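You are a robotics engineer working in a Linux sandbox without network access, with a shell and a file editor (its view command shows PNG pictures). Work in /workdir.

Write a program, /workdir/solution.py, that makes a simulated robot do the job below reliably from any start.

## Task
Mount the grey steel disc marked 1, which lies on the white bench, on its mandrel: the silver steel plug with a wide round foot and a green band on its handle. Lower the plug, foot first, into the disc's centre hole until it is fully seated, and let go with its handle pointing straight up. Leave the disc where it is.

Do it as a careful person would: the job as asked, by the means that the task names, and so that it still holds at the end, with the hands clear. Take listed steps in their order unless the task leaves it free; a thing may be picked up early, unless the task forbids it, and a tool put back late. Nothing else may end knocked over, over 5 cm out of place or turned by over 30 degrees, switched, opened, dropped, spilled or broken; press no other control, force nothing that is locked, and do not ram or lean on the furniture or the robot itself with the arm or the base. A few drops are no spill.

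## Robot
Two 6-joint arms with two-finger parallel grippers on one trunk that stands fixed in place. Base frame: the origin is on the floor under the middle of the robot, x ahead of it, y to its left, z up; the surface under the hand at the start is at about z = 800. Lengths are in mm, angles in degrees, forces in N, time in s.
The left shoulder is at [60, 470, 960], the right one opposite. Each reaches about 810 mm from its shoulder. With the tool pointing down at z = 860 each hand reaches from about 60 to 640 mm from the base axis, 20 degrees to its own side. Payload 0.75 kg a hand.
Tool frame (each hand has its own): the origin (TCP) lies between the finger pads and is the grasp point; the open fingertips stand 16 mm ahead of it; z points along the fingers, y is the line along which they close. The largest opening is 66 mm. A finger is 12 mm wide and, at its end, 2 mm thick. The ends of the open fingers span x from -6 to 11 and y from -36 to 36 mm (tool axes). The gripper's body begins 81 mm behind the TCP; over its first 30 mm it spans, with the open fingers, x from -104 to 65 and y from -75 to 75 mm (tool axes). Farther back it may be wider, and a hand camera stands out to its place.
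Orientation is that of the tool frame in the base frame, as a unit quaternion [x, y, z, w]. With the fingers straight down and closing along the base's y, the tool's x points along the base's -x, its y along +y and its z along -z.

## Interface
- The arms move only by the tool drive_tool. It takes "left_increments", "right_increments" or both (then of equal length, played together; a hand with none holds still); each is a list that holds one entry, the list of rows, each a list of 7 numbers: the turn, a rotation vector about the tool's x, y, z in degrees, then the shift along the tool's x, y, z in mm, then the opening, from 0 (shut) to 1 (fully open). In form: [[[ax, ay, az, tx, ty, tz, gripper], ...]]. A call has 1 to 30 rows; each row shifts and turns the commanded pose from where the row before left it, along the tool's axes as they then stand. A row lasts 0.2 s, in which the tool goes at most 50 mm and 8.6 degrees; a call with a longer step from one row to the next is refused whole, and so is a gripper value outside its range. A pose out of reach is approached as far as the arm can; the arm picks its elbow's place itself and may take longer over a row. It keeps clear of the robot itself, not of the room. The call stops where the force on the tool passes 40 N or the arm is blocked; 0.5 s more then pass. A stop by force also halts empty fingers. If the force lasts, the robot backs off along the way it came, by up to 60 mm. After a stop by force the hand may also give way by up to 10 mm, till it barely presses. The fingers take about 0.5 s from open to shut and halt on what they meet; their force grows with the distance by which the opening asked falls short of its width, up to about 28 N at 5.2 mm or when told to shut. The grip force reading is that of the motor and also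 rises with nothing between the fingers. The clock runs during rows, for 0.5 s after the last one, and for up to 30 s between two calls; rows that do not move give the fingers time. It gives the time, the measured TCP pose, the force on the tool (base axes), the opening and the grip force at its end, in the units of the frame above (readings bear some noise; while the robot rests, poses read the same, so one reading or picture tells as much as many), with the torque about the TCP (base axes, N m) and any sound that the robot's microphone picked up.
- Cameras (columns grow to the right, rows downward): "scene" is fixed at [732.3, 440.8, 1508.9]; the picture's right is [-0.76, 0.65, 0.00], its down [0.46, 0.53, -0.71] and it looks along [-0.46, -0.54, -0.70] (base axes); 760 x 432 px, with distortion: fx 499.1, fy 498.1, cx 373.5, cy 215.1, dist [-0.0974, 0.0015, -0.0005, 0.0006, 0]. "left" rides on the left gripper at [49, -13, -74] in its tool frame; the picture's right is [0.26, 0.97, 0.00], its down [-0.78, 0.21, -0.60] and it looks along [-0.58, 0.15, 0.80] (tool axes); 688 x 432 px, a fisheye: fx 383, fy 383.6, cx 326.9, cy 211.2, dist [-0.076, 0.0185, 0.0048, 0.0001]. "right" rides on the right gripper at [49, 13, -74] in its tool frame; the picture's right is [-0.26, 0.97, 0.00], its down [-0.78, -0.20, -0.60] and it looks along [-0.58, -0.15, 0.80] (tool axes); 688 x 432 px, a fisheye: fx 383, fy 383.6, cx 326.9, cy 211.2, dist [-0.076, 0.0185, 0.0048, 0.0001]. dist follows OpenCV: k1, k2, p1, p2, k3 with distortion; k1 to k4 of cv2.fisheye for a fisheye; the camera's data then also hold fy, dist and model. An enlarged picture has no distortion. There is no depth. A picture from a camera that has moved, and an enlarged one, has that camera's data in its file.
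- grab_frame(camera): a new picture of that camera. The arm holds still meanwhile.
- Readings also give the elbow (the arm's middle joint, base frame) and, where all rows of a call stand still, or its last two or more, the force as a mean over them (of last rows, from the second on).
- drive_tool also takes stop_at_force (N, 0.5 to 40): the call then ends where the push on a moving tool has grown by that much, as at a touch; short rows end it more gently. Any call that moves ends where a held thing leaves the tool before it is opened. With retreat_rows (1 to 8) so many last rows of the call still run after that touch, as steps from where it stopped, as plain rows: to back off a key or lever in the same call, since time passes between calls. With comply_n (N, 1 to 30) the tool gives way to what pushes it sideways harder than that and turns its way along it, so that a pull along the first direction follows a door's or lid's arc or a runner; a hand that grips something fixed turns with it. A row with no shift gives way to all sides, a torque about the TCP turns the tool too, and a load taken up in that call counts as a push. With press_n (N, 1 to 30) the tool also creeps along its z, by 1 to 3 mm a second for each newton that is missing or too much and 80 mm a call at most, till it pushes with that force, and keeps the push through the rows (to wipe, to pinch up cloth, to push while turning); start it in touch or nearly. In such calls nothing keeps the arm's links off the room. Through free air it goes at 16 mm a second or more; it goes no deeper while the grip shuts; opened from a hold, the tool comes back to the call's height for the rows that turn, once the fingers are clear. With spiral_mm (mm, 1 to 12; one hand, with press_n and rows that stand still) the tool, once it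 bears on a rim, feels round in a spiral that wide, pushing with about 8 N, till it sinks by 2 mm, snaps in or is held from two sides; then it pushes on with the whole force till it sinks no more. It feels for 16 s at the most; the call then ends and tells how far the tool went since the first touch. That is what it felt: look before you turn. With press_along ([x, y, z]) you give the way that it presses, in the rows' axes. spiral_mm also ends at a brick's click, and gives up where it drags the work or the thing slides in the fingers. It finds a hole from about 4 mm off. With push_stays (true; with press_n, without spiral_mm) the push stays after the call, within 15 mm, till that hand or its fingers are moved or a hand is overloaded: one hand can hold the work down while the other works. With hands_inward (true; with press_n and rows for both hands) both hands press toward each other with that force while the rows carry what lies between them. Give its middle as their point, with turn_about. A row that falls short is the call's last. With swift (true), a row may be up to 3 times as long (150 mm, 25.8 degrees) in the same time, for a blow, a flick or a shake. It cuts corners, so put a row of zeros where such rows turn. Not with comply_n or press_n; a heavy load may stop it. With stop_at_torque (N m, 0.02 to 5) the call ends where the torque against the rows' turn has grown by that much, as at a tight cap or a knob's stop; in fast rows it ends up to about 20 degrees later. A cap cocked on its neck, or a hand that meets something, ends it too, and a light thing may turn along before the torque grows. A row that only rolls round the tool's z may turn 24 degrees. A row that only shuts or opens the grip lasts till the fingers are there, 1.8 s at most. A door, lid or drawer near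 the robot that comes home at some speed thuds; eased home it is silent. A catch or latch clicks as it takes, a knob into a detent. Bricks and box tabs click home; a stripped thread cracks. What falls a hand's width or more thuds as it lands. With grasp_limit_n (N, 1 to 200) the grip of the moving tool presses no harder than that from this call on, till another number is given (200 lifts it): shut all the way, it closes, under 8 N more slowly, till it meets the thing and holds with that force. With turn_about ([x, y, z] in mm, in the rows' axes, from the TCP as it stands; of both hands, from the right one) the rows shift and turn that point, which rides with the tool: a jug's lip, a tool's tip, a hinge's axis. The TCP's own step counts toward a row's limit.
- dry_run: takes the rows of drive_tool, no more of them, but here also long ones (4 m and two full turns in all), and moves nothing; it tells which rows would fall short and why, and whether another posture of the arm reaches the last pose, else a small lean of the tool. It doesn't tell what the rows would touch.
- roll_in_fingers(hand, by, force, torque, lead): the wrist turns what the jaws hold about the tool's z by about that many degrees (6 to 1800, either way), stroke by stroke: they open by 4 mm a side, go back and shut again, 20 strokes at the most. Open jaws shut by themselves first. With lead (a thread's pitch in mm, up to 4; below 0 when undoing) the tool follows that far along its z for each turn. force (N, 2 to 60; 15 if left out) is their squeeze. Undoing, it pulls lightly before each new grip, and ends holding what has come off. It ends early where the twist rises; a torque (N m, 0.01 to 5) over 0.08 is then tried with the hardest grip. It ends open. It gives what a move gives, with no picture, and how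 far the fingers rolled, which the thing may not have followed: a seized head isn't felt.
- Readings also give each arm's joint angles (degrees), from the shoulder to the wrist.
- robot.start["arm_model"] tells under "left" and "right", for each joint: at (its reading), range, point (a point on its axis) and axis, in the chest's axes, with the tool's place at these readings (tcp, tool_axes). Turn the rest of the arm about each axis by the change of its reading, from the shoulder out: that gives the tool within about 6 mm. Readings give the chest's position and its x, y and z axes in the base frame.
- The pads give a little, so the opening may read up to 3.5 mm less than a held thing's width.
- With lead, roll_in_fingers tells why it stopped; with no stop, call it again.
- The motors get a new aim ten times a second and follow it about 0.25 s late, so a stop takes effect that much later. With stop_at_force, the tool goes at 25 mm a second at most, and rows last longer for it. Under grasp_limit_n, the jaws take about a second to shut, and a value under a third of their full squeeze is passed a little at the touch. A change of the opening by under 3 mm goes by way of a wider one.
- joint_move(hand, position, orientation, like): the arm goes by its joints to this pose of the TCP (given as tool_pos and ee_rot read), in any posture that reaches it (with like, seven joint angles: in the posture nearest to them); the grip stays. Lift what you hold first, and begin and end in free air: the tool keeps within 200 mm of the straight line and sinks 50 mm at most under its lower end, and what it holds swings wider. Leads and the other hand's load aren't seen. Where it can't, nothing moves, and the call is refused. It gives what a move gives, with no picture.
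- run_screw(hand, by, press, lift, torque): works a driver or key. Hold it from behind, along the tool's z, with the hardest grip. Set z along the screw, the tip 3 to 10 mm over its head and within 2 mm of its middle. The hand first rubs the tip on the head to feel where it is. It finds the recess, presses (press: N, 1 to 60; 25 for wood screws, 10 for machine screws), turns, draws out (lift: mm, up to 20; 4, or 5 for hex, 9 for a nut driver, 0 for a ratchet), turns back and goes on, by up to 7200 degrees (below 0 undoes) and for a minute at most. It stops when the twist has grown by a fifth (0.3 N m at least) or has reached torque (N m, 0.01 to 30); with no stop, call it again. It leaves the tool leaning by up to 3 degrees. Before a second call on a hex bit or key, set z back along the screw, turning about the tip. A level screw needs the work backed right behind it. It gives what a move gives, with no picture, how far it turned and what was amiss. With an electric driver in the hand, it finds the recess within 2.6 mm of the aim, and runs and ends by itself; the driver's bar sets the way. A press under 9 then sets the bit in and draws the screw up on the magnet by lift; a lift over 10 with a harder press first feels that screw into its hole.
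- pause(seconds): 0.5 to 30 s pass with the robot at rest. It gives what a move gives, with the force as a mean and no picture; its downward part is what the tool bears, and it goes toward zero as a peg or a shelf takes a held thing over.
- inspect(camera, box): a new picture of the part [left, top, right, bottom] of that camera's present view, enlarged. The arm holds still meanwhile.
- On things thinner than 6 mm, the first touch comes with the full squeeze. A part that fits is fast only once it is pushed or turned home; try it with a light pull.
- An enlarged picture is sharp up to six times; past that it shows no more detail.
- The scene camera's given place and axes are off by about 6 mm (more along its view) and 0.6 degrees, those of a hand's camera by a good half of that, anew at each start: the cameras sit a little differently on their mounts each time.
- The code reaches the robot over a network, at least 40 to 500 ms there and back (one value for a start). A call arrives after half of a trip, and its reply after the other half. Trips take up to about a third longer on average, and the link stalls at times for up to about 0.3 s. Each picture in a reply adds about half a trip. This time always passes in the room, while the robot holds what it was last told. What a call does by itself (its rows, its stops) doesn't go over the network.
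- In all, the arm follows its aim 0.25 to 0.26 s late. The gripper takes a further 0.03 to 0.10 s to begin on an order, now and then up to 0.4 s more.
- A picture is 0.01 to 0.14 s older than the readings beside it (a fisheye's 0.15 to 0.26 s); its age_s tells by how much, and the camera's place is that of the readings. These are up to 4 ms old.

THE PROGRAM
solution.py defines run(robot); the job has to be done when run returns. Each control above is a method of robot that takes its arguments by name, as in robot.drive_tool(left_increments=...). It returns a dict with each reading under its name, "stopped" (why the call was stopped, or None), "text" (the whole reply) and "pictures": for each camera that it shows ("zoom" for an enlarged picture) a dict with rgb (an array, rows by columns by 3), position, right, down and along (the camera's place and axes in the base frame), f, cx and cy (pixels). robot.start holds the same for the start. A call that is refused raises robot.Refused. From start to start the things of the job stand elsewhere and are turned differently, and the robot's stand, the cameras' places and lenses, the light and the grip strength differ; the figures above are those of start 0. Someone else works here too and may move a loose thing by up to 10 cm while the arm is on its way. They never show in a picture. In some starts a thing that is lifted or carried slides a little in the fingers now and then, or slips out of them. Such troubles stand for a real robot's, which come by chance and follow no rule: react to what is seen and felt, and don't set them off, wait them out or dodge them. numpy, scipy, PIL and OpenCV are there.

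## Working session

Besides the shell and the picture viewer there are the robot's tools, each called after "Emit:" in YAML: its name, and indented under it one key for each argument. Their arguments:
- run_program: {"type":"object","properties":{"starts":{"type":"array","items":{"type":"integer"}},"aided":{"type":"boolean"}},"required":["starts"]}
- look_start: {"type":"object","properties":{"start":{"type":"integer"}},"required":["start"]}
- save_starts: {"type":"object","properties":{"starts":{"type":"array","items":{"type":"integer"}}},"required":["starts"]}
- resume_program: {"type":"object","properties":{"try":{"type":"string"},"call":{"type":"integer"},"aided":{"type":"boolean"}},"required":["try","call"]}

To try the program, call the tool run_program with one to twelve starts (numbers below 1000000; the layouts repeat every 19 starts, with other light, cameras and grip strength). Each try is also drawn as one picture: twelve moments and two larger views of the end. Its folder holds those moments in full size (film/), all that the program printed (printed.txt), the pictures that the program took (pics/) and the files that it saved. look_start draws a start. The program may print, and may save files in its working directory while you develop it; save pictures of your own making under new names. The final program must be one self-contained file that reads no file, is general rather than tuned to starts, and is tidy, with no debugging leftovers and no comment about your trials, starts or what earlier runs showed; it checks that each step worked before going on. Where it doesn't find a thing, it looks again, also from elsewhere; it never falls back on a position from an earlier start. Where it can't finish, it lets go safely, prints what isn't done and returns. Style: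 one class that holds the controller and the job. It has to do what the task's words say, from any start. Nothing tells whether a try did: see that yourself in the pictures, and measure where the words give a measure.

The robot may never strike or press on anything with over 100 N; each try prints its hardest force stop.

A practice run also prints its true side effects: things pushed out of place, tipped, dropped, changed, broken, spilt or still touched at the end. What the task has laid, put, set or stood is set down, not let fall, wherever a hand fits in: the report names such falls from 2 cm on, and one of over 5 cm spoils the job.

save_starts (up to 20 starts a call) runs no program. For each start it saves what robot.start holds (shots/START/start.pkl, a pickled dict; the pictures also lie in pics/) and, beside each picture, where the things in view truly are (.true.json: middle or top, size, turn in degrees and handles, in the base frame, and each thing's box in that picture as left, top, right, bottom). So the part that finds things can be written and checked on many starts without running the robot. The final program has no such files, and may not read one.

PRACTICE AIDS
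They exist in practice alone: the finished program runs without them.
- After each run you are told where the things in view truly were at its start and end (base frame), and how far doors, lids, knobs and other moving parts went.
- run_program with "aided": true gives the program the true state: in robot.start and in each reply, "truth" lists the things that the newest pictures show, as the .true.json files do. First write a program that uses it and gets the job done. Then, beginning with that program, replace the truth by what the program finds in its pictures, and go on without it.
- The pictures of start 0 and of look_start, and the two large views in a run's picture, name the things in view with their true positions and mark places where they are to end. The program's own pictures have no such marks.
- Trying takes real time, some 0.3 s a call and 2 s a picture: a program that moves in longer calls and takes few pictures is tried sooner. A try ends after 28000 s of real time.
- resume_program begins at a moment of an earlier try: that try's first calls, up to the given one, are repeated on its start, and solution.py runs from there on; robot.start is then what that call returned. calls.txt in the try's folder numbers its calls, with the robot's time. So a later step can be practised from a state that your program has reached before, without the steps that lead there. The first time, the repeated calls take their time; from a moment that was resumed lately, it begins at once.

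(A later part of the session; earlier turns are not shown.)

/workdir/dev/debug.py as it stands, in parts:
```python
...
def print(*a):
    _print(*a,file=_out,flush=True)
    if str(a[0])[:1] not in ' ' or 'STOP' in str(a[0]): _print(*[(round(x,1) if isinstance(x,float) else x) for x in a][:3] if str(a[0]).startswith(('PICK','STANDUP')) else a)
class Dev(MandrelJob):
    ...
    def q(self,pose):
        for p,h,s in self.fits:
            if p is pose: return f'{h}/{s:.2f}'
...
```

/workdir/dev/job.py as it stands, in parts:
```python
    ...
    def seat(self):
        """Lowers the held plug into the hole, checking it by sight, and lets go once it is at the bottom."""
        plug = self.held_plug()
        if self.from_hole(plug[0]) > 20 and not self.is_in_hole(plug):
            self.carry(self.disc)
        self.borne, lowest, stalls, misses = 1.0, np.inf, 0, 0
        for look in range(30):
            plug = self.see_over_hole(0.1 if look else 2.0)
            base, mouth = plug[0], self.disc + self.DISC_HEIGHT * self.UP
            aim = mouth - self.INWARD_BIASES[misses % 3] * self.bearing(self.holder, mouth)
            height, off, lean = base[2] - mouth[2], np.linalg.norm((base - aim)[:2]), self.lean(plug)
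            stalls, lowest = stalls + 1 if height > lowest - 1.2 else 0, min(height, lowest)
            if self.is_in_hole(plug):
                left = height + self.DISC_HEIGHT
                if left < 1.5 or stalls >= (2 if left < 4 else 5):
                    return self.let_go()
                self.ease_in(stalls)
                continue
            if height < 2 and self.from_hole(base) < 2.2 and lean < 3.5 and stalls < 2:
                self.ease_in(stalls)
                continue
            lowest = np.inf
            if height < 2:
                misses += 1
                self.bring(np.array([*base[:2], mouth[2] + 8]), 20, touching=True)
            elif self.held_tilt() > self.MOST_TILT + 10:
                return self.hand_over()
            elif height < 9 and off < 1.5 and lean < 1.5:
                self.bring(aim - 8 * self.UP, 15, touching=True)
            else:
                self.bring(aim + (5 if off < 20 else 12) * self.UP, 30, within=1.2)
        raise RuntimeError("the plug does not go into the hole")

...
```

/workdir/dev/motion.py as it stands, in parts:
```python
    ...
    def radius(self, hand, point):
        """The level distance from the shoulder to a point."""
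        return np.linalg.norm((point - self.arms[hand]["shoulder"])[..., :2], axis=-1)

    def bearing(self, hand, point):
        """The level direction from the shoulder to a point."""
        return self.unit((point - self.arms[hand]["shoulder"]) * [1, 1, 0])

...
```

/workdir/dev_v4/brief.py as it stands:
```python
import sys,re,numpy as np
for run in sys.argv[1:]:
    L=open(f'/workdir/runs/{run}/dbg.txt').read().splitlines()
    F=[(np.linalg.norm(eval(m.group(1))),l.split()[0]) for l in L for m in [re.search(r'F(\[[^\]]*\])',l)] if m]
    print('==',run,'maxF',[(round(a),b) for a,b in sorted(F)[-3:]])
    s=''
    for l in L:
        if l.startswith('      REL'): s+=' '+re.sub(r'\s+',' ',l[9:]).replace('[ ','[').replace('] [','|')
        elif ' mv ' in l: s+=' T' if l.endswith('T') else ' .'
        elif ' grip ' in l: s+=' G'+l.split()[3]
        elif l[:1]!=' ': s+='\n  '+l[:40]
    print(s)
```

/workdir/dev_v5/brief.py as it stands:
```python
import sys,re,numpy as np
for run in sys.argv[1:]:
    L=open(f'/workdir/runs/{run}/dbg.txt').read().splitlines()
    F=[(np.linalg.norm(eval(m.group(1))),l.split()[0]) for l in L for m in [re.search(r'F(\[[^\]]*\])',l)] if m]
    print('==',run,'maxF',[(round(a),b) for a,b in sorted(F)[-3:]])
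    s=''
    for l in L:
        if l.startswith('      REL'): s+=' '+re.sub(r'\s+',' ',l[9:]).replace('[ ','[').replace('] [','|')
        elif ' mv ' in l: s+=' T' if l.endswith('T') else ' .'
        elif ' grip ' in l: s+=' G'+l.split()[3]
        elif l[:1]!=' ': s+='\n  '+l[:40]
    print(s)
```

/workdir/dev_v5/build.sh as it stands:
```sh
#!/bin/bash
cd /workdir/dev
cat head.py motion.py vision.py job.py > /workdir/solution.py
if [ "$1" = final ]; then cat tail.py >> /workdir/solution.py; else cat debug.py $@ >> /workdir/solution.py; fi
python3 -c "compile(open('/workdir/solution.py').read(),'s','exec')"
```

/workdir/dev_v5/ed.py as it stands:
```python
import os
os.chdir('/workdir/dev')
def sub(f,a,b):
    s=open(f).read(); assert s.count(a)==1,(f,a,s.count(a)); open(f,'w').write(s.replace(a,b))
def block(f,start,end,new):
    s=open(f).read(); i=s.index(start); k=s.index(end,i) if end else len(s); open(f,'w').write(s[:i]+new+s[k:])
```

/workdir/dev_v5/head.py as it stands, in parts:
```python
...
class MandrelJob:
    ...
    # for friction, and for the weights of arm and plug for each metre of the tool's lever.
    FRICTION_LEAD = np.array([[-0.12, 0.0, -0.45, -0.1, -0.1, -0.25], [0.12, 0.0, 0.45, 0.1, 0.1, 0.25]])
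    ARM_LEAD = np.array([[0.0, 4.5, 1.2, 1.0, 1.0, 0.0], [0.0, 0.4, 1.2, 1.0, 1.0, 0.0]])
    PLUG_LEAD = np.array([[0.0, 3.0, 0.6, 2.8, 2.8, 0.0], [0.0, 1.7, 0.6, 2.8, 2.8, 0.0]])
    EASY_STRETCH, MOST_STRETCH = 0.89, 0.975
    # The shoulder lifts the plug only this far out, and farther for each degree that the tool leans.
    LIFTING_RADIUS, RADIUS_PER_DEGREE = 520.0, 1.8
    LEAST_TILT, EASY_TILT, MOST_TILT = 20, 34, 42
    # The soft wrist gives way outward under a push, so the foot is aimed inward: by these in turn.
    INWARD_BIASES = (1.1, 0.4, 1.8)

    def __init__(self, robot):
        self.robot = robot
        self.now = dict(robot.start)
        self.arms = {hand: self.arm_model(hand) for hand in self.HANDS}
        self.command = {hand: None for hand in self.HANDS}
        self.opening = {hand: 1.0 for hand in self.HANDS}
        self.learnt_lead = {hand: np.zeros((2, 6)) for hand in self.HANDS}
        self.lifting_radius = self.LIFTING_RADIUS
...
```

```bash
cd /workdir/dev; ls ../runs | tail -5; python3 brief.py 024_start10 024_start9 024_start16 024_start4 | cut -c1-520; grep -n "held_tilt() - 12" job.py
```

```text
023_start9
024_start10
024_start16
024_start4
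024_start9
== 024_start10 maxF [(26, 'c72'), (27, 'c118'), (27, 'c54')]
 . .
  PICK right 33.75071704479821 (62.0,) (ar . . . G0.0
  HANDOVER . . . T G1.0 .
  PICK left 42.0 (62.0,) (array([351.2,  1 . . . . G0.0 . . . .
  FAR [ 15.9 -54.5   0. ] 642 T G1.0 .
  Trouble: set far.
  PICK left 42.0 (62.0,) (array([540.5,  2 . . . G0.0
  SEAT T T T T . .  [5.3 -0.9 33. |0.1 0.6] . .  [-2. 0.8 23.3|0.2 0.2] T  [-0.1 0.1 18.1|0.8 -1. ] T T  [-1.3 1.5 16.9|3.2 -3. ] T  [-0.1 0.5 28.5|-0.9 1.2] . . .  [-0.4 -1.5 23.6|-0.4 -0.2] .  [-0.3 -0.7 23.3|0. 0.1] T  [-0.4 0.4 18. |1. -1.5] T T  [-3.2 3.2 17.4|3.9 -4.7] T  [-2.4 6. 28.2|1. -0.6]
  HANDOVER . . T G1.0 .
  PICK left 42.0 (62.0,) (array([375.1, 16 . . . . G0.0
  SEAT . . .  [-4. -4.5 31. |0.2 0.5] .  [-1.5 1.4 22.7|0.1 -0. ] T  [-0.2 0.3 17.9|0.5 -0.4] T T  [-0.9 0.7 7.7|0.4 0. ] T  [-0.8 0.8 0.7|0.3 0.2] G1.0 . .  [-0.7 0.4 0.8|0.2 -0.2]
  The foot is 0.8 mm above the bottom, 0.8 .
  Done: the plug is seated in the disc mar
== 024_start9 maxF [(24, 'c40'), (25, 'c56'), (28, 'c54')]
 . .
  PICK right 25 (50.0,) (array([503.7, -89 . . . G0.0
  HANDOVER T T T T G1.0 .
  PICK left 41.64288532539053 (62.0,) (arr . . . . G0.0 . . . .
  FAR [ 14.  -57.2   0. ] 620 T G1.0 .
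  Trouble: set far.
  PICK left 42.0 (62.0,) (array([566. ,  9 . . . G0.0
  SEAT T T T . .  [10.5 12.8 32.7|0.1 0.1] .  [-1.3 2.1 22.8|0.1 -0.4] T  [-0.6 0.9 11.8|-0.5 0.4] T  [-0.7 0.8 5.9|-0.5 0.3] T  [-0.1 0.5 0.7|-0.1 -0.1] G1.0 . .  [-0.6 0.3 0.6|0.2 -0.2]
  The foot is 0.7 mm above the bottom, 0.6 .
  Done: the plug is seated in the disc mar
== 024_start16 maxF [(25, 'c55'), (26, 'c80'), (37, 'c88')]
 . .
  PICK right 20 (50.0,) (array([ 540.9, -1 . . . G0.0
  HANDOVER
  Trouble: stopped in row 6 (right hand):  . G1.0 .
  PICK right 25 (50.0,) (array([532.5, -92 . . . G0.0
  HANDOVER T T T T G1.0 .
  PICK left 42.0 (62.0,) (array([363.5,  1 . . . . G0.0 . . .
  FAR [ 45.3 -33.1   0. ] 638 T G1.0 .
  Trouble: set far.
  PICK left 42.0 (62.0,) (array([581.5,  9 . . . . G0.0
  SEAT T T  [15.4 -0.3 19.1|0.1 0.1] T  [16.1 -0.1 28.9|-0. 0.] . . .  [-2.6 0.9 22.8|0.3 0.1] .  [-1. -0.8 23.5|0.2 0. ] T  [0. -0.3 15.2|1.8 -0.3] T T  [-0.8 0.3 7.2|0. 1.] T  [-0.6 0.1 2.1|0.6 0.7] T  [-0.6 0.2 0.9|0.4 0.2] G1.0 . .  [-0.6 0.3 0.6|0.2 -0.2]
  The foot is 0.6 mm above the bottom, 0.6 .
  Done: the plug is seated in the disc mar
== 024_start4 maxF [(23, 'c38'), (23, 'c58'), (24, 'c42')]
 . .
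  PICK right 37.67115765266163 (62.0,) (ar . . . G0.0
  HANDOVER . . . . T G1.0 .
  PICK left 22.41762790728703 (62.0,) (arr . . . . G0.0 . . . .
  FAR [ 42.5 -20.8   0. ] 549 T G1.0 .
  Trouble: set far.
  PICK left 38.61426694318267 (62.0,) (arr . . . G0.0
  SEAT . .  [12.9 -4.5 28.8|0.8 0.7] . . .  [-1.3 -0.3 24. |-0.2 -0.1] T  [-0.7 -0.4 5.1|0.6 0.1] T  [-0.5 -0.4 0.6|0.4 -0.2] G1.0 . .  [-0.7 0.1 0.8|0.1 -0.1]
  The foot is 0.9 mm above the bottom, 0.7 .
  Done: the plug is seated in the disc mar
310:            elif not self.is_off_disc(base) and not self.can_lift(hand, self.held_tilt() - 12, base):
```

```bash
cd /workdir; awk '/^FAR/{f=1} f' runs/024_start10/dbg.txt | awk '/^SEAT/{f=1} f' | grep -v "^   disc\|hold" | sed 's/stee=.*//' | cut -c1-190 | head -70
```

```text
SEAT
 c54 t=91.6 mv l [520.6  44.  880.2] d=25 err [ 0.1 -2.  -0.1] [ 0.3 -0.3 -1.2] lead [-0.1 -3.7 -0.   0.  -0.5  0.6] q3,5=79,23 F[18.2, -18.3, -9.1] w23.4 T
   plug v20_c55.jpg (array([523.3,  47.3, 818.6]), array([-0.2, -0.2]), '134/0.80') bore=[524.0, 46.0, 876.0]/0 
 c56 t=94.7 mv l [502.5  59.1 880.2] d=25 err [ 0.6 -1.5 -0.1] [-0.1 -0.2  0.1] lead [ 0.  -3.5 -0.2  0.4 -0.2 -0.1] q3,5=87,19 F[17.2, -16.2, -8.9] w23.4 T
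   plug v21_c57.jpg (array([505.4,  62. , 818.1]), array([-0.3,  0.3]), '137/0.82') bore=[506.0, 61.0, 876.0]/1 
 c58 t=97.9 mv l [485.   74.1 880. ] d=25 err [ 1.2 -1.1 -0.1] [ 0.  -0.2 -0.5] lead [ 0.2 -3.4 -0.1 -0.4 -0.3  0.6] q3,5=93,17 F[16.7, -14.8, -9.2] w23.4 T
   plug v22_c59.jpg (array([488.7,  78. , 818.3]), array([-0.2, -0.3]), '137/0.82') bore=[489.0, 77.0, 876.0]/0 
 c60 t=101.0 mv l [467.9  90.2 880. ] d=25 err [ 1.2 -1.8  0.3] [-0.  -0.3  0.3] lead [ 0.1 -3.2 -0.   0.1 -0.3  0.2] q3,5=100,14 F[14.8, -13.7, -10.0] w23.4 T
   plug v23_c61.jpg (array([472. ,  93.3, 818.3]), array([-0.4,  0.3]), '136/0.81') bore=[472.0, 92.0, 876.0]/0 
 c62 t=103.1 mv l [469.5  88.1 892.9] d=13 err [ 0.3 -0.   0.3] [-0.  -0.3  0.1] lead [ 0.1 -3.8 -1.3  1.  -0.1 -1. ] q3,5=99,16 F[1.2, 0.6, -18.8] w23.4 
   plug v24_c63.jpg (array([472.6,  93.4, 831.7]), array([-0.2, -0.1]), '142/0.85') bore=[473.0, 92.0, 890.0]/0 
 c64 t=106.0 mv l [512.5  82.3 892.6] d=43 err [-0.8 -1.3  1.1] [-0.3 -0.1 -0.1] lead [-0.1 -1.2 -1.3 -0.4 -0.2  0.7] q3,5=89,20 F[-17.1, 13.1, -4.8] w23.4 
   plug v25_c65.jpg (array([514.3,  85.8, 832.2]), array([-0.1,  0.3]), '140/0.84') bore=[515.0, 85.0, 890.0]/1 
   plug v26_c66.jpg (array([514.6,  85.7, 832.2]), array([-0.2,  0.3]), '115/0.81') bore=[515.0, 85.0, 890.0]/1 
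      REL [ 5.3 -0.9 33. ] [0.1 0.6]
 c67 t=109.0 mv l [505.5  81.9 884.4] d=12 err [ 0.5 -0.8  1.7] [-0.1 -0.4 -0.8] lead [ 0.2 -1.2 -0.5 -0.  -0.4 -0.1] q3,5=90,18 F[3.6, -1.5, 0.0] w23.4 
 c68 t=110.3 mv l [505.5  81.9 884.4] d=2 err [-0.5 -0.7  0.8] [-0.2  0.1 -0.5] lead [ 0.  -1.2 -0.9  0.1 -0.4  0.1] q3,5=90,19 F[-2.4, 2.5, -1.0] w23.4 
   plug v27_c69.jpg (array([506.9,  86.2, 823.4]), array([0.3, 0.2]), '124/0.87') bore=[508.0, 85.0, 880.0]/0 
      REL [-2.   0.8 23.3] [0.2 0.2]
 c70 t=113.6 mv l [505.9  80.9 871.8] d=13 err [ 1.1 -1.4  8.1] [-0.4 -0.7 -0.6] lead [ 0.1 -0.5 -0.3 -0.1 -0.7 -0. ] q3,5=91,17 F[-3.7, 3.4, 5.9] w23.4 T
   plug v28_c71.jpg (array([508.5,  85.3, 818.1]), array([ 0.8, -1. ]), '125/0.87') bore=[510.0, 84.0, 875.0]/1 
      REL [-0.1  0.1 18.1] [ 0.8 -1. ]
 c72 t=116.6 mv l [503.2  83.7 875.1] d=8 err [ 1.3 -1.6  5. ] [-0.5 -0.5  0. ] lead [-0.1 -3.7 -0.3  0.1 -0.5 -0.3] q3,5=92,15 F[16.9, -17.1, -10.8] w23.4 T
 c73 t=119.0 mv l [505.3  81.2 869.1] d=11 err [ 2.1 -2.4  9.7] [-0.9 -0.8  0. ] lead [ 0.1 -0.5 -1.  -0.1 -0.4 -0.1] q3,5=91,15 F[-10.3, 7.3, 1.7] w23.4 T
   plug v29_c74.jpg (array([507.1,  86.4, 816.6]), array([ 3.2, -3. ]), '126/0.87') bore=[511.0, 83.0, 874.0]/5 
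      REL [-1.3  1.5 16.9] [ 3.2 -3. ]
 c75 t=121.7 mv l [503.9  82.1 888.5] d=10 err [-0.1 -1.3  1.9] [-0.2 -0.   0.3] lead [-0.  -4.  -0.3  0.4 -0.8 -0.4] q3,5=96,8 F[15.9, -14.6, -13.3] w23.4 T
   plug v30_c76.jpg (array([507.4,  84.1, 827.9]), array([-0.9,  1.2]), '117/0.82') bore=[509.0, 86.0, 885.0]/1 
      REL [-0.1  0.5 28.5] [-0.9  1.2]
 c77 t=123.8 mv l [504.6  79.3 885.4] d=6 err [2.  0.3 0.8] [ 0.2 -0.2 -0.3] lead [ 0.2 -1.3 -0.9  1.1 -0.7 -1. ] q3,5=94,11 F[-15.2, 14.3, -5.0] w23.4 
 c78 t=125.1 mv l [504.6  79.3 885.4] d=2 err [ 0.7 -1.   1.3] [ 0.1 -0.3 -0.6] lead [ 0.2 -4.1 -0.2  0.8 -0.7 -0.6] q3,5=94,10 F[14.0, -11.3, -15.4] w23.4 
 c79 t=126.4 mv l [504.6  79.3 885.4] d=2 err [ 0.2 -0.8  1.2] [-0.  -0.3 -0.5] lead [ 0.  -2.6 -0.3  0.5 -0.6 -0.5] q3,5=94,10 F[7.8, -7.0, -8.9] w23.4 
   plug v31_c80.jpg (array([507.9,  83.3, 824. ]), array([-0.2, -0.1]), '120/0.84') bore=[509.0, 83.0, 881.0]/0 
      REL [-0.4 -1.5 23.6] [-0.4 -0.2]
 c81 t=128.6 mv l [505.4  80.5 885.6] d=2 err [-0.2 -0.8 -0.1] [-0.   0.1  0.5] lead [-0.1 -2.7 -0.3 -0.1 -0.6  0.1] q3,5=94,10 F[8.2, -9.3, -7.4] w23.4 
   plug v32_c82.jpg (array([508.1,  84.2, 823.4]), array([0. , 0.2]), '121/0.85') bore=[510.0, 84.0, 880.0]/0 
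      REL [-0.3 -0.7 23.3] [0.  0.1]
 c83 t=132.0 mv l [505.2  80.5 872.1] d=13 err [ 0.8 -1.3  8. ] [-0.3 -0.9 -0.2] lead [-0.  -0.5 -0.3  1.2 -0.5 -1.2] q3,5=95,8 F[-2.3, -0.8, 6.2] w23.4 T
   plug v33_c84.jpg (array([508.1,  85.2, 818. ]), array([ 1. , -1.5]), '124/0.85') bore=[511.0, 84.0, 875.0]/2 
      REL [-0.4  0.4 18. ] [ 1.  -1.5]
 c85 t=135.2 mv l [502.   84.6 875.2] d=8 err [-0.  -2.2  5.5] [-0.5 -0.5 -0.4] lead [-0.1 -3.6 -0.3 -2.3 -0.4  2.3] q3,5=97,7 F[16.3, -15.5, -11.6] w23.4 T
 c86 t=137.6 mv l [504.2  81.5 869.7] d=11 err [ 1.3 -3.   9.9] [-0.9 -1.  -0.1] lead [ 0.  -0.5 -0.9  1.3 -0.2 -1.3] q3,5=96,6 F[-12.9, 11.2, 2.3] w23.4 T
   plug v34_c87.jpg (array([505. ,  87.2, 817.4]), array([ 3.9, -4.7]), '128/0.81') bore=[511.0, 83.0, 874.0]/6 
      REL [-3.2  3.2 17.4] [ 3.9 -4.7]
 c88 t=140.4 mv l [501.2  83.6 888.6] d=11 err [-0.   0.3  1.1] [0.1 0.2 0.7] lead [-0.  -3.9 -0.2  1.8 -1.2 -1.6] q3,5=101,-3 F[15.8, -14.8, -14.7] w23.4 T
   plug v35_c89.jpg (array([503.8,  88.2, 827.3]), array([ 0.9, -0.6]), '128/0.81') bore=[508.0, 90.0, 885.0]/1 
      REL [-2.4  6.  28.2] [ 1.  -0.6]
HANDOVER
   PLACE ('left', array([503.7,  88.1, 828.2])) [370. 175. 800.] [428, 716]
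 c91 t=144.7 mv l [433.2 128.  893.3] d=81 err [ 0.5 -0.1  1.4] [-0.1 -0.2 -0. ] lead [ 0.2 -3.3 -0.2 -0.8 -0.6  0.5] q3,5=122,-13 F[13.7, -10.3, -13.9] w23.4 
   plug v37_c92.jpg (array([437.5, 131.5, 832.4]), array([-0.3, -0. ]), '155/0.85') bore=[441.0, 134.0, 889.0]/1 
 c93 t=148.4 mv l [366.4 171.6 893.3] d=80 err [-0.1  0.2  0. ] [ 0.  -0.2 -0. ] lead [ 0.1 -2.8 -0.3 -0.6 -0.5  0.8] q3,5=139,-20 F[10.9, -10.7, -14.9] w23.4 
   plug v38_c94.jpg (array([370.5, 175.1, 831. ]), array([-0.2,  0.1]), '145/0.79') bore=[374.0, 177.0, 888.0]/1 
 c95 t=152.5 mv l [366.6 171.7 850.3] d=43 err [ 2.9 -3.2 12.8] [-1.8 -1.6  0.1] lead [-0.1  0.4 -0.2 -0.1  0.4 -0. ] q3,5=139,-31 F[-2.9, 1.2, 12.5] w23.4 T
 c96 grip left 1.0 65.9 0.1 [367.8 170.  857.5] twist [ 1.7 -1.6 -1.5] 4.2
 c97 t=157.4 mv l [367.8 170.  980. ] d=122 err [-0.4 -0.7  0.5] [-0.1 -0.2 -0. ] lead [ 0.  -1.5 -0.9  0.   0.2 -0.1] q3,5=133,-2 F[-0.5, 0.6, -10.2] w65.9 
PICK left 42.0 (62.0,) (array([375.1, 169.9, 800.9]), array([-0.,  0.,  1.]))
 c98 t=159.8 mv l [268.2 272.7 980. ] d=143 err [1.8 0.4 1.5] [-0.2 -0.2 -1.3] lead [ 0.2 -0.8 -0.  -0.   0.1  0.3] q3,5=148,24 F[9.7, -6.6, -0.6] w65.9 
   plug v39_c99.jpg (array([378.7, 177.3, 802. ]), array([-0.1, -0.2]), '140/0.76') bore=[378.0, 175.0, 857.0]/0 
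 c100 t=163.1 mv l [336.5 215.3 925.2] d=103 err [-1.5 -0.1  1.1] [-0.3 -0.4 -2.9] lead [-0.2  0.3 -1.3  0.8  0.3 -0.8] q3,5=138,10 F[-8.5, 7.3, 1.2] w65.9 
   plug v40_c101.jpg (array([376.7, 175.2, 800.1]), array([0.1, 0.3]), '147/0.80') bore=[378.0, 175.0, 857.0]/0 
 c102 t=166.6 mv l [376.9 175.8 862. ] d=86 err [ 1.8 -1.1  1.1] [-0.4 -0.1 -2.1] lead [-0.  -0.  -0.8 -1.   0.   1.1] q3,5=130,-2 F[-10.1, 8.2, 2.5] w65.9 
   plug v41_c103.jpg (array([375.7, 175. , 800.2]), array([0.2, 0.3]), '155/0.86') bore=[378.0, 175.0, 857.0]/0 
 c104 t=168.7 mv l [375.9 175.4 862. ] d=3 err [ 0.2  0.9 -1.7] [-0.   0.3 -1.6] lead [ 0.2 -1.7  0.  -3.  -0.1  3. ] q3,5=131,-1 F[9.7, -9.2, -5.4] w65.9 
   plug v42_c105.jpg (array([375.8, 175.7, 800. ]), array([0., 0.]), '153/0.85') bore=[378.0, 175.0, 857.0]/0 
 c106 grip left 0.0 23.4 27.4 [374.6 175.7 860.3] twist [ 1.3 -1.4 -1.2] 1.9
SEAT
 c107 t=173.8 mv l [374.6 175.7 891.3] d=31 err [0.9 0.4 1.4] [-0.1 -0.2  0.1] lead [ 0.1 -2.7 -1.1  1.7 -0.4 -1.7] q3,5=129,5 F[1.0, -0.2, -18.7] w23.4 
   plug v43_c108.jpg (array([380.1, 179. , 832.3]), array([-0.3,  0.4]), '142/0.85') bore=[380.0, 178.0, 890.0]/0 
 c109 t=177.4 mv l [438.9 127.2 891.4] d=80 err [-0.3 -0.3  0.7] [ 0.1 -0.2 -0.4] lead [-0.1 -0.8 -1.2  0.1 -0.4  0.1] q3,5=111,12 F[-13.2, 10.5, -5.5] w23.4 
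```

```bash
cd /workdir/dev; cat > st.py <<'E'
import glob,re,numpy as np
rows=[]
for f in sorted(glob.glob('/workdir/runs/0*/dbg.txt')):
    run=f.split('/')[3]
    if int(run[:3])<14: continue
    ev=[]; disc=None; tilt=None
    for l in open(f):
        if l.startswith('   disc') and '[(array' in l:
            m=re.search(r'array\(\[([^\]]*)\]',l); disc=np.array([float(x) for x in m.group(1).split(',')])
        elif l.startswith('      hold'):
            v=[float(x) for x in re.findall(r'-?\d+\.?\d*',l)]; tilt=np.degrees(np.arcsin(np.radians(-v[3])))
        elif l.startswith('      REL'):
            v=[float(x) for x in re.findall(r'-?\d+\.?\d*',l)]; ev.append(('R',v,disc,tilt))
        elif ' mv ' in l: ev.append(('T' if l.rstrip().endswith('T') else 'M',l))
        elif ' grip ' in l: ev.append(('G',))
    for i in range(len(ev)-2):
        a,b,c=ev[i:i+3]
        if a[0]=='R' and b[0]=='T' and c[0]=='R' and 19.5<a[1][2]<27.5 and c[1][2]<20 and ' mv l' in b[1]:
            out=(a[2][:2]-[60,470]); r=np.linalg.norm(out); out/=r; side=np.array([-out[1],out[0]])
            p=np.array(a[1][:2]); q=np.array(c[1][:2])
            # final outcome of this attempt: went below 14 before rising above 20
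            fin=None
            for e in ev[i+2:]:
                if e[0]=='R':
                    if e[1][2]<13: fin=1;break
                    if e[1][2]>20: fin=0;break
            rows.append((run,r,a[3],p@out,p@side,q@out,q@side,c[1][2],np.array(c[1][3:5])@out,np.array(c[1][3:5])@side,fin))
rows.sort(key=lambda x:x[3])
for x in rows: print('%-13s r%3.0f tilt%3.0f pre out %5.1f side %5.1f | post out %5.1f side %5.1f h %5.1f lean %5.1f %5.1f fin %s'%x)
E
python3 st.py
```

```text
016_start14   r470 tilt 47 pre out  -4.1 side   0.7 | post out  -3.8 side   1.5 h  18.0 lean   3.0  -0.8 fin 0
016_start14   r469 tilt 38 pre out  -4.1 side   0.7 | post out  -3.9 side   0.6 h  17.7 lean   3.7  -0.0 fin 0
016_start14   r469 tilt 42 pre out  -3.8 side   0.6 | post out  -3.6 side   1.3 h  17.9 lean   3.4  -0.6 fin 0
016_start14   r468 tilt 28 pre out  -3.8 side   0.7 | post out  -4.3 side   1.1 h  17.9 lean   3.7  -0.6 fin 0
016_start14   r471 tilt 60 pre out  -3.6 side   1.4 | post out  -5.5 side   0.7 h  18.1 lean   3.7  -0.2 fin 0
016_start14   r470 tilt 52 pre out  -3.4 side   1.4 | post out  -4.3 side   1.5 h  18.0 lean   3.2  -0.9 fin 0
016_start14   r468 tilt 34 pre out  -3.3 side   1.2 | post out  -3.7 side   0.4 h  17.9 lean   2.9  -0.0 fin 0
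016_start14   r471 tilt 65 pre out  -3.2 side   1.1 | post out  -4.6 side   0.1 h  17.9 lean   3.0   0.0 fin 0
016_start14   r470 tilt 55 pre out  -3.2 side   0.4 | post out  -4.7 side   1.0 h  18.0 lean   3.4  -0.5 fin 0
016_start14   r461 tilt  9 pre out  -3.2 side   0.4 | post out  -4.6 side   1.0 h  18.2 lean   4.7  -0.7 fin 0
016_start14   r463 tilt 15 pre out  -3.0 side  -0.5 | post out  -4.0 side   0.0 h  18.3 lean   4.0  -0.3 fin 0
016_start14   r465 tilt 30 pre out  -3.0 side   0.6 | post out  -3.7 side   0.0 h  18.2 lean   3.5  -0.3 fin 0
016_start14   r463 tilt 20 pre out  -2.9 side   0.4 | post out  -3.8 side   0.9 h  18.4 lean   3.3  -0.5 fin 0
016_start14   r464 tilt 26 pre out  -2.6 side   0.1 | post out  -3.8 side   1.0 h  18.3 lean   3.2  -0.7 fin 0
016_start14   r461 tilt  3 pre out  -2.5 side  -0.0 | post out  -4.1 side   0.6 h  18.2 lean   4.0  -0.6 fin 0
016_start14   r467 tilt 25 pre out  -2.5 side   0.3 | post out  -2.3 side   0.0 h  17.0 lean   2.3  -0.5 fin 1
014_start16   r580 tilt 42 pre out  -2.4 side   0.5 | post out  -0.5 side   0.4 h   8.5 lean  -0.0   0.5 fin 1
018_start1    r428 tilt 19 pre out  -2.4 side  -0.1 | post out  -2.9 side  -1.1 h  17.8 lean   5.3   0.5 fin 0
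022_start12   r466 tilt 29 pre out  -2.3 side  -0.4 | post out  -0.4 side   0.3 h  17.4 lean   0.8  -0.0 fin 1
022_start16   r579 tilt 41 pre out  -2.3 side  -0.1 | post out  -0.2 side   0.2 h  11.7 lean  -0.9  -0.0 fin 1
024_start9    r574 tilt 42 pre out  -2.3 side   0.9 | post out  -1.0 side   0.4 h  11.8 lean  -0.6   0.0 fin 1
014_start17   r463 tilt 31 pre out  -2.3 side  -0.1 | post out  -0.3 side   0.4 h   8.7 lean   0.0   0.0 fin 1
021_start0    r493 tilt 20 pre out  -2.2 side  -0.1 | post out  -1.2 side  -0.6 h  10.7 lean  -1.0  -0.1 fin 1
022_start6    r427 tilt 27 pre out  -2.2 side   0.4 | post out  -4.2 side  -0.4 h  17.2 lean   5.6   0.1 fin 0
016_start14   r466 tilt 20 pre out  -2.2 side   0.6 | post out  -3.6 side   0.6 h  17.9 lean   3.7  -0.4 fin 0
020_start2    r548 tilt 20 pre out  -2.2 side  -0.5 | post out  -0.1 side   0.2 h  11.1 lean  -0.3  -0.1 fin 1
016_start8    r477 tilt 46 pre out  -2.1 side   0.7 | post out   0.2 side   0.1 h  10.2 lean  -0.2   0.4 fin 1
023_start16   r580 tilt 42 pre out  -2.1 side  -0.4 | post out  -0.1 side   0.1 h  18.0 lean   1.3   0.1 fin 1
023_start10   r590 tilt 41 pre out  -2.1 side  -0.2 | post out  -0.4 side   0.2 h  10.8 lean  -0.7   0.2 fin 1
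024_start10   r591 tilt 42 pre out  -2.0 side   0.1 | post out  -0.3 side   0.1 h  17.9 lean   0.6   0.0 fin 1
024_start10   r591 tilt 42 pre out  -2.0 side  -0.7 | post out  -0.1 side   0.0 h  18.1 lean   1.3  -0.2 fin 0
017_start105  r589 tilt 42 pre out  -2.0 side   0.3 | post out  -0.7 side   0.3 h  17.2 lean   0.1   0.2 fin 1
017_start109  r459 tilt 28 pre out  -1.9 side  -1.2 | post out  -3.1 side   0.0 h  17.4 lean   5.1   0.0 fin 0
022_start1    r430 tilt 33 pre out  -1.9 side  -1.1 | post out   0.2 side  -0.4 h  17.9 lean   1.0   0.4 fin 1
017_start9    r574 tilt 41 pre out  -1.9 side   0.1 | post out  -0.8 side   0.0 h  17.9 lean   1.5   0.3 fin 1
018_start4    r486 tilt 20 pre out  -1.9 side  -0.3 | post out  -0.6 side   0.1 h  12.8 lean  -0.1   0.2 fin 1
014_start14   r472 tilt 29 pre out  -1.8 side  -0.0 | post out  -0.5 side   0.5 h  19.0 lean   3.6   0.0 fin 0
017_start13   r485 tilt 37 pre out  -1.8 side  -0.4 | post out  -1.2 side   0.2 h  11.2 lean  -0.3   0.0 fin 1
014_start11   r526 tilt 23 pre out  -1.8 side  -0.2 | post out  -0.2 side  -0.0 h  10.0 lean  -0.2   0.1 fin 1
017_start6    r426 tilt 26 pre out  -1.8 side   0.1 | post out  -3.3 side  -0.5 h  17.6 lean   4.9   0.4 fin 0
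017_start10   r591 tilt 42 pre out  -1.7 side   0.3 | post out  -0.7 side   0.4 h  10.1 lean  -0.1   0.0 fin 1
018_start2    r547 tilt 21 pre out  -1.7 side   0.1 | post out   0.1 side   0.1 h  11.1 lean  -0.5  -0.2 fin 1
022_start9    r574 tilt 41 pre out  -1.6 side  -0.3 | post out  -0.9 side  -0.5 h  10.0 lean  -0.7   0.3 fin 1
017_start14   r472 tilt 27 pre out  -1.6 side  -1.2 | post out   0.1 side   0.2 h  10.1 lean  -0.8   0.2 fin 1
020_start12   r465 tilt 20 pre out  -1.6 side   1.2 | post out  -0.1 side  -0.1 h  17.7 lean   0.7   0.1 fin 1
020_start9    r574 tilt 42 pre out  -1.5 side  -0.5 | post out  -1.0 side   0.5 h  10.3 lean  -0.2  -0.3 fin 1
014_start7    r478 tilt 21 pre out  -1.5 side   0.1 | post out  -0.3 side  -0.0 h   9.4 lean  -0.4  -0.2 fin 1
022_start8    r476 tilt 20 pre out  -1.5 side   1.1 | post out  -0.5 side  -0.0 h  10.4 lean   0.1   0.1 fin 1
016_start8    r477 tilt 37 pre out  -1.4 side  -0.3 | post out   0.1 side   0.1 h   9.9 lean  -1.3   0.2 fin 1
017_start8    r477 tilt 29 pre out  -1.4 side   0.1 | post out  -0.1 side   0.6 h  17.4 lean  -0.4  -0.1 fin 1
014_start14   r473 tilt 38 pre out  -1.4 side   0.6 | post out  -1.3 side   0.5 h  12.7 lean   2.1  -0.2 fin 1
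017_start104  r581 tilt 37 pre out  -1.4 side   0.7 | post out  -1.0 side   0.4 h  10.3 lean  -0.1   0.2 fin 1
021_start17   r461 tilt 37 pre out  -1.4 side  -1.2 | post out  -0.5 side   0.1 h  12.1 lean   0.4  -0.1 fin 1
014_start9    r574 tilt 39 pre out  -1.3 side  -0.7 | post out  -1.3 side   0.4 h  13.8 lean   2.4  -0.4 fin 1
019_start6    r426 tilt 26 pre out  -1.3 side  -0.4 | post out  -3.0 side  -0.5 h  18.0 lean   3.2   0.7 fin 0
017_start6    r428 tilt 37 pre out  -1.2 side   0.8 | post out  -0.7 side   0.4 h   8.8 lean  -0.5  -0.3 fin 1
014_start3    r421 tilt 24 pre out  -1.2 side  -0.6 | post out  -0.2 side  -0.4 h  12.2 lean   0.0  -0.4 fin 1
021_start11   r526 tilt 20 pre out  -1.2 side   0.7 | post out  -0.4 side   0.3 h  11.6 lean  -0.5   0.0 fin 1
023_start5    r555 tilt 42 pre out  -1.2 side  -0.4 | post out  -0.6 side  -1.2 h  18.1 lean   1.5  -0.0 fin 1
022_start9    r574 tilt 42 pre out  -1.2 side  -1.0 | post out   0.1 side   0.4 h  18.5 lean   0.8  -0.7 fin 0
019_start13   r486 tilt 42 pre out  -1.1 side  -0.1 | post out  -0.9 side   0.3 h   9.0 lean  -0.4   0.3 fin 1
024_start4    r489 tilt 39 pre out  -1.1 side  -0.7 | post out  -0.5 side  -0.6 h   5.1 lean   0.5   0.3 fin 1
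019_start3    r422 tilt 20 pre out  -1.1 side   0.3 | post out  -0.1 side  -0.3 h   9.8 lean  -1.1  -0.5 fin 1
014_start13   r484 tilt 21 pre out  -1.1 side  -0.3 | post out  -0.3 side   0.3 h  17.8 lean   1.2   0.1 fin 0
022_start4    r486 tilt 23 pre out  -1.0 side   0.5 | post out  -0.4 side   0.3 h  11.4 lean  -0.3  -0.0 fin 1
023_start2    r551 tilt 42 pre out  -1.0 side   0.5 | post out  -0.5 side   0.2 h  17.9 lean   1.3   0.0 fin 1
020_start17   r461 tilt 30 pre out  -1.0 side   0.7 | post out  -0.6 side   0.1 h  12.3 lean   0.3   0.0 fin 1
014_start18   r502 tilt 24 pre out  -1.0 side   0.0 | post out  -0.4 side  -0.2 h   9.4 lean   0.1  -0.1 fin 1
018_start13   r486 tilt 41 pre out  -1.0 side  -0.1 | post out  -1.0 side   0.6 h  17.7 lean   2.3  -0.4 fin 1
017_start109  r459 tilt 40 pre out  -1.0 side   0.7 | post out  -0.8 side   0.3 h   9.7 lean  -0.2  -0.3 fin 1
014_start12   r466 tilt 25 pre out  -0.9 side   0.7 | post out  -0.4 side   0.5 h   8.5 lean  -0.7   0.2 fin 1
019_start4    r486 tilt 20 pre out  -0.9 side   0.8 | post out  -0.6 side   0.1 h  10.2 lean  -0.1  -0.3 fin 1
019_start6    r426 tilt 21 pre out  -0.9 side   0.7 | post out  -2.7 side   1.0 h  17.8 lean   3.6  -1.5 fin 0
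018_start1    r429 tilt 26 pre out  -0.8 side   0.4 | post out  -0.4 side  -0.2 h  11.5 lean  -0.1  -0.4 fin 1
016_start8    r481 tilt 72 pre out  -0.8 side  -0.2 | post out  -2.7 side  -4.8 h  10.7 lean   3.5   3.3 fin 1
019_start2    r549 tilt 36 pre out  -0.8 side   0.7 | post out  -0.3 side  -0.0 h   8.7 lean  -0.8  -0.1 fin 1
021_start15   r442 tilt 24 pre out  -0.7 side  -0.8 | post out   1.4 side   1.0 h  19.2 lean   1.6  -0.6 fin 0
022_start9    r573 tilt 50 pre out  -0.7 side  -0.5 | post out  -1.3 side   0.7 h  18.2 lean   1.7   0.4 fin 0
014_start8    r477 tilt 23 pre out  -0.6 side   0.8 | post out   1.3 side   1.5 h  18.7 lean  -0.4  -0.9 fin 0
021_start3    r420 tilt 20 pre out  -0.6 side  -0.0 | post out  -0.2 side  -0.2 h   9.3 lean  -0.7  -0.3 fin 1
016_start14   r465 tilt 20 pre out  -0.5 side   0.0 | post out   0.2 side   0.3 h   9.1 lean   0.2   0.0 fin 1
016_start10   r591 tilt 60 pre out  -0.5 side   0.1 | post out  -1.5 side   0.2 h  14.3 lean   2.6   0.3 fin 1
016_start8    r477 tilt 36 pre out  -0.5 side   0.1 | post out   0.2 side   0.1 h   8.6 lean  -1.3   0.2 fin 1
022_start14   r471 tilt 28 pre out  -0.5 side  -0.2 | post out  -0.3 side   0.5 h  18.4 lean   1.9  -0.1 fin 1
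016_start14   r474 tilt 58 pre out  -0.5 side  -0.2 | post out  -2.5 side  -0.5 h  10.4 lean   0.3  -0.1 fin 1
022_start18   r502 tilt 27 pre out  -0.4 side   0.4 | post out  -0.1 side  -0.5 h  17.4 lean   0.4   0.1 fin 1
014_start14   r470 tilt 22 pre out  -0.4 side  -0.3 | post out  -3.2 side  -0.3 h  17.0 lean   6.4   0.6 fin 0
016_start10   r591 tilt 52 pre out  -0.4 side  -0.3 | post out  -0.3 side   0.4 h  19.1 lean   3.3   0.0 fin 1
014_start8    r476 tilt 22 pre out  -0.4 side  -0.2 | post out  -0.1 side   0.2 h  17.9 lean   1.7   0.1 fin 0
016_start9    r574 tilt 41 pre out  -0.3 side   0.1 | post out   0.2 side   0.5 h  18.7 lean   0.8  -0.6 fin 1
024_start16   r580 tilt 41 pre out  -0.3 side  -1.2 | post out   0.2 side  -0.2 h  15.2 lean   1.6   0.9 fin 1
020_start13   r486 tilt 41 pre out  -0.3 side   0.0 | post out  -0.7 side  -0.2 h  18.5 lean   2.6   0.2 fin 1
017_start122  r477 tilt 26 pre out  -0.3 side   0.0 | post out  -0.0 side   0.4 h  11.1 lean   0.2   0.6 fin 1
016_start14   r472 tilt 27 pre out  -0.2 side   0.3 | post out   0.2 side   0.5 h  19.4 lean   3.1   0.1 fin 0
022_start6    r428 tilt 34 pre out  -0.2 side  -0.7 | post out  -1.5 side  -0.6 h   9.5 lean  -0.0   0.2 fin 1
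018_start6    r428 tilt 30 pre out  -0.2 side   1.0 | post out  -1.1 side  -0.2 h  10.0 lean   0.1   0.2 fin 1
014_start14   r473 tilt 34 pre out  -0.2 side   0.2 | post out  -0.4 side   0.7 h  18.6 lean   2.6  -0.2 fin 0
016_start8    r478 tilt 30 pre out  -0.1 side  -0.3 | post out   0.4 side  -1.6 h  19.6 lean   2.7   0.6 fin 0
016_start8    r480 tilt 61 pre out  -0.1 side  -1.0 | post out   0.5 side  -0.9 h  18.4 lean   1.4   0.1 fin 0
017_start122  r477 tilt 25 pre out   0.0 side   0.1 | post out   3.7 side   1.5 h  18.8 lean  -0.6  -0.2 fin 0
014_start13   r485 tilt 25 pre out   0.0 side   0.6 | post out  -0.1 side   0.2 h   9.1 lean   0.1  -0.2 fin 1
016_start8    r478 tilt 36 pre out   0.1 side   0.7 | post out   0.1 side   0.8 h  19.0 lean   1.7  -0.9 fin 1
016_start8    r477 tilt 35 pre out   0.1 side   0.8 | post out  -0.2 side  -0.1 h  10.0 lean   0.1   0.1 fin 1
016_start9    r573 tilt 56 pre out   0.2 side  -0.1 | post out   0.6 side  -0.9 h  18.5 lean   1.3  -0.1 fin 1
024_start10   r591 tilt 47 pre out   0.2 side  -0.7 | post out  -0.6 side   0.0 h  18.0 lean   1.7  -0.5 fin 0
019_start6    r426 tilt 32 pre out   0.3 side  -0.0 | post out  -0.3 side   0.0 h  10.4 lean   0.4   0.0 fin 1
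016_start8    r478 tilt 35 pre out   0.3 side  -0.2 | post out   6.5 side   1.5 h  19.0 lean  -0.3  -0.1 fin 0
016_start10   r592 tilt 68 pre out   0.4 side   1.5 | post out   0.2 side   0.3 h  18.5 lean   2.4  -0.5 fin 1
014_start8    r477 tilt 24 pre out   0.5 side  -0.1 | post out  -0.0 side   0.4 h  17.6 lean   0.6   0.0 fin 0
016_start14   r473 tilt 40 pre out   0.5 side   0.6 | post out  -1.1 side   0.2 h   9.5 lean   1.5  -0.1 fin 1
016_start10   r591 tilt 54 pre out   0.6 side  -0.8 | post out   0.4 side  -0.7 h  19.8 lean   3.6   0.2 fin 0
016_start8    r478 tilt 46 pre out   0.6 side   0.5 | post out   0.9 side  -0.3 h  19.5 lean   2.1   0.1 fin 0
016_start10   r591 tilt 42 pre out   0.6 side   0.5 | post out   0.3 side   0.9 h  19.7 lean   2.7  -0.4 fin 0
016_start9    r574 tilt 56 pre out   0.6 side  -0.0 | post out   3.8 side  -2.3 h  19.1 lean  -0.1  -0.2 fin 0
016_start14   r467 tilt 38 pre out   0.7 side  -0.1 | post out  -0.8 side   0.2 h   8.4 lean   0.1  -0.0 fin 1
016_start14   r466 tilt 19 pre out   0.7 side   0.7 | post out  -1.1 side   0.1 h   9.3 lean   0.8  -0.1 fin 1
016_start8    r479 tilt 50 pre out   0.7 side   0.1 | post out   0.2 side  -0.5 h  19.1 lean   3.0  -0.1 fin 0
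016_start10   r591 tilt 42 pre out   0.8 side   0.8 | post out   0.0 side   1.1 h  19.3 lean   2.4  -0.0 fin 0
014_start13   r484 tilt 22 pre out   0.8 side   0.0 | post out   0.5 side   0.5 h  18.4 lean   1.4  -0.3 fin 0
016_start10   r591 tilt 47 pre out   0.9 side   0.2 | post out   0.4 side   0.5 h  19.9 lean   3.5  -0.5 fin 0
016_start8    r477 tilt 33 pre out   0.9 side   0.5 | post out  -0.2 side   0.2 h   8.4 lean   0.3  -0.0 fin 1
016_start14   r474 tilt 57 pre out   1.1 side   1.1 | post out  -3.6 side  -0.3 h  10.9 lean   0.0   0.0 fin 1
014_start8    r477 tilt 25 pre out   1.1 side   0.0 | post out  -0.2 side   0.2 h  17.1 lean   0.0   0.1 fin 1
016_start8    r478 tilt 42 pre out   1.1 side   1.0 | post out   2.1 side   1.0 h  19.4 lean   1.4  -0.6 fin 1
016_start8    r479 tilt 44 pre out   1.1 side  -0.9 | post out   2.5 side  -1.0 h  19.5 lean   0.7   0.1 fin 0
016_start14   r474 tilt 49 pre out   1.2 side   0.1 | post out  -1.1 side   0.3 h  12.7 lean   2.8   0.5 fin 1
016_start14   r470 tilt 21 pre out   1.2 side  -0.3 | post out   0.2 side   0.3 h   9.9 lean   0.4   0.1 fin 1
016_start8    r481 tilt 71 pre out   1.4 side  -1.1 | post out   0.1 side  -0.1 h  18.0 lean   2.1   0.0 fin 1
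016_start8    r477 tilt 39 pre out   1.5 side   1.3 | post out   3.1 side   1.7 h  19.5 lean   1.0  -0.4 fin 0
016_start10   r592 tilt 42 pre out   1.7 side  -0.4 | post out   3.8 side  -0.7 h  19.1 lean  -0.2  -0.1 fin 0
016_start8    r476 tilt 20 pre out   1.8 side   0.7 | post out   1.1 side   2.1 h  19.4 lean   1.9  -1.2 fin 1
016_start9    r573 tilt 55 pre out   1.8 side  -0.6 | post out   4.2 side  -1.6 h  18.8 lean  -1.4  -0.0 fin 0
016_start8    r477 tilt 29 pre out   2.1 side   0.2 | post out   1.9 side   1.0 h  19.2 lean   0.9  -0.6 fin 0
```

```bash
cd /workdir/dev; python3 - <<'E'
from ed import *
sub('head.py','''    # The soft wrist gives way outward under a push, so the foot is aimed inward: by these in turn.
    INWARD_BIASES = (1.1, 0.4, 1.8)
''','''    # The soft arm gives way outward under a push, so the foot is aimed inward: at these radii, by this much.
    AIM_RADII, AIM_INWARD = (430.0, 580.0), (0.7, 1.8)
''')
sub('job.py','''            aim = mouth - self.INWARD_BIASES[misses % 3] * self.bearing(self.holder, mouth)
''','''            inward = np.interp(self.radius(self.holder, mouth), self.AIM_RADII, self.AIM_INWARD)
            aim = mouth - (inward + (0, 0.5, -0.5)[misses % 3]) * self.bearing(self.holder, mouth)
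''')
sub('job.py','elif height < 9 and off < 1.5 and lean < 1.5:','elif height < 9 and off < 1.25 and lean < 1.5:')
E
./build.sh; cd ..; rm -rf dev_v6; cp -r dev dev_v6
```

```text
(no output)
```

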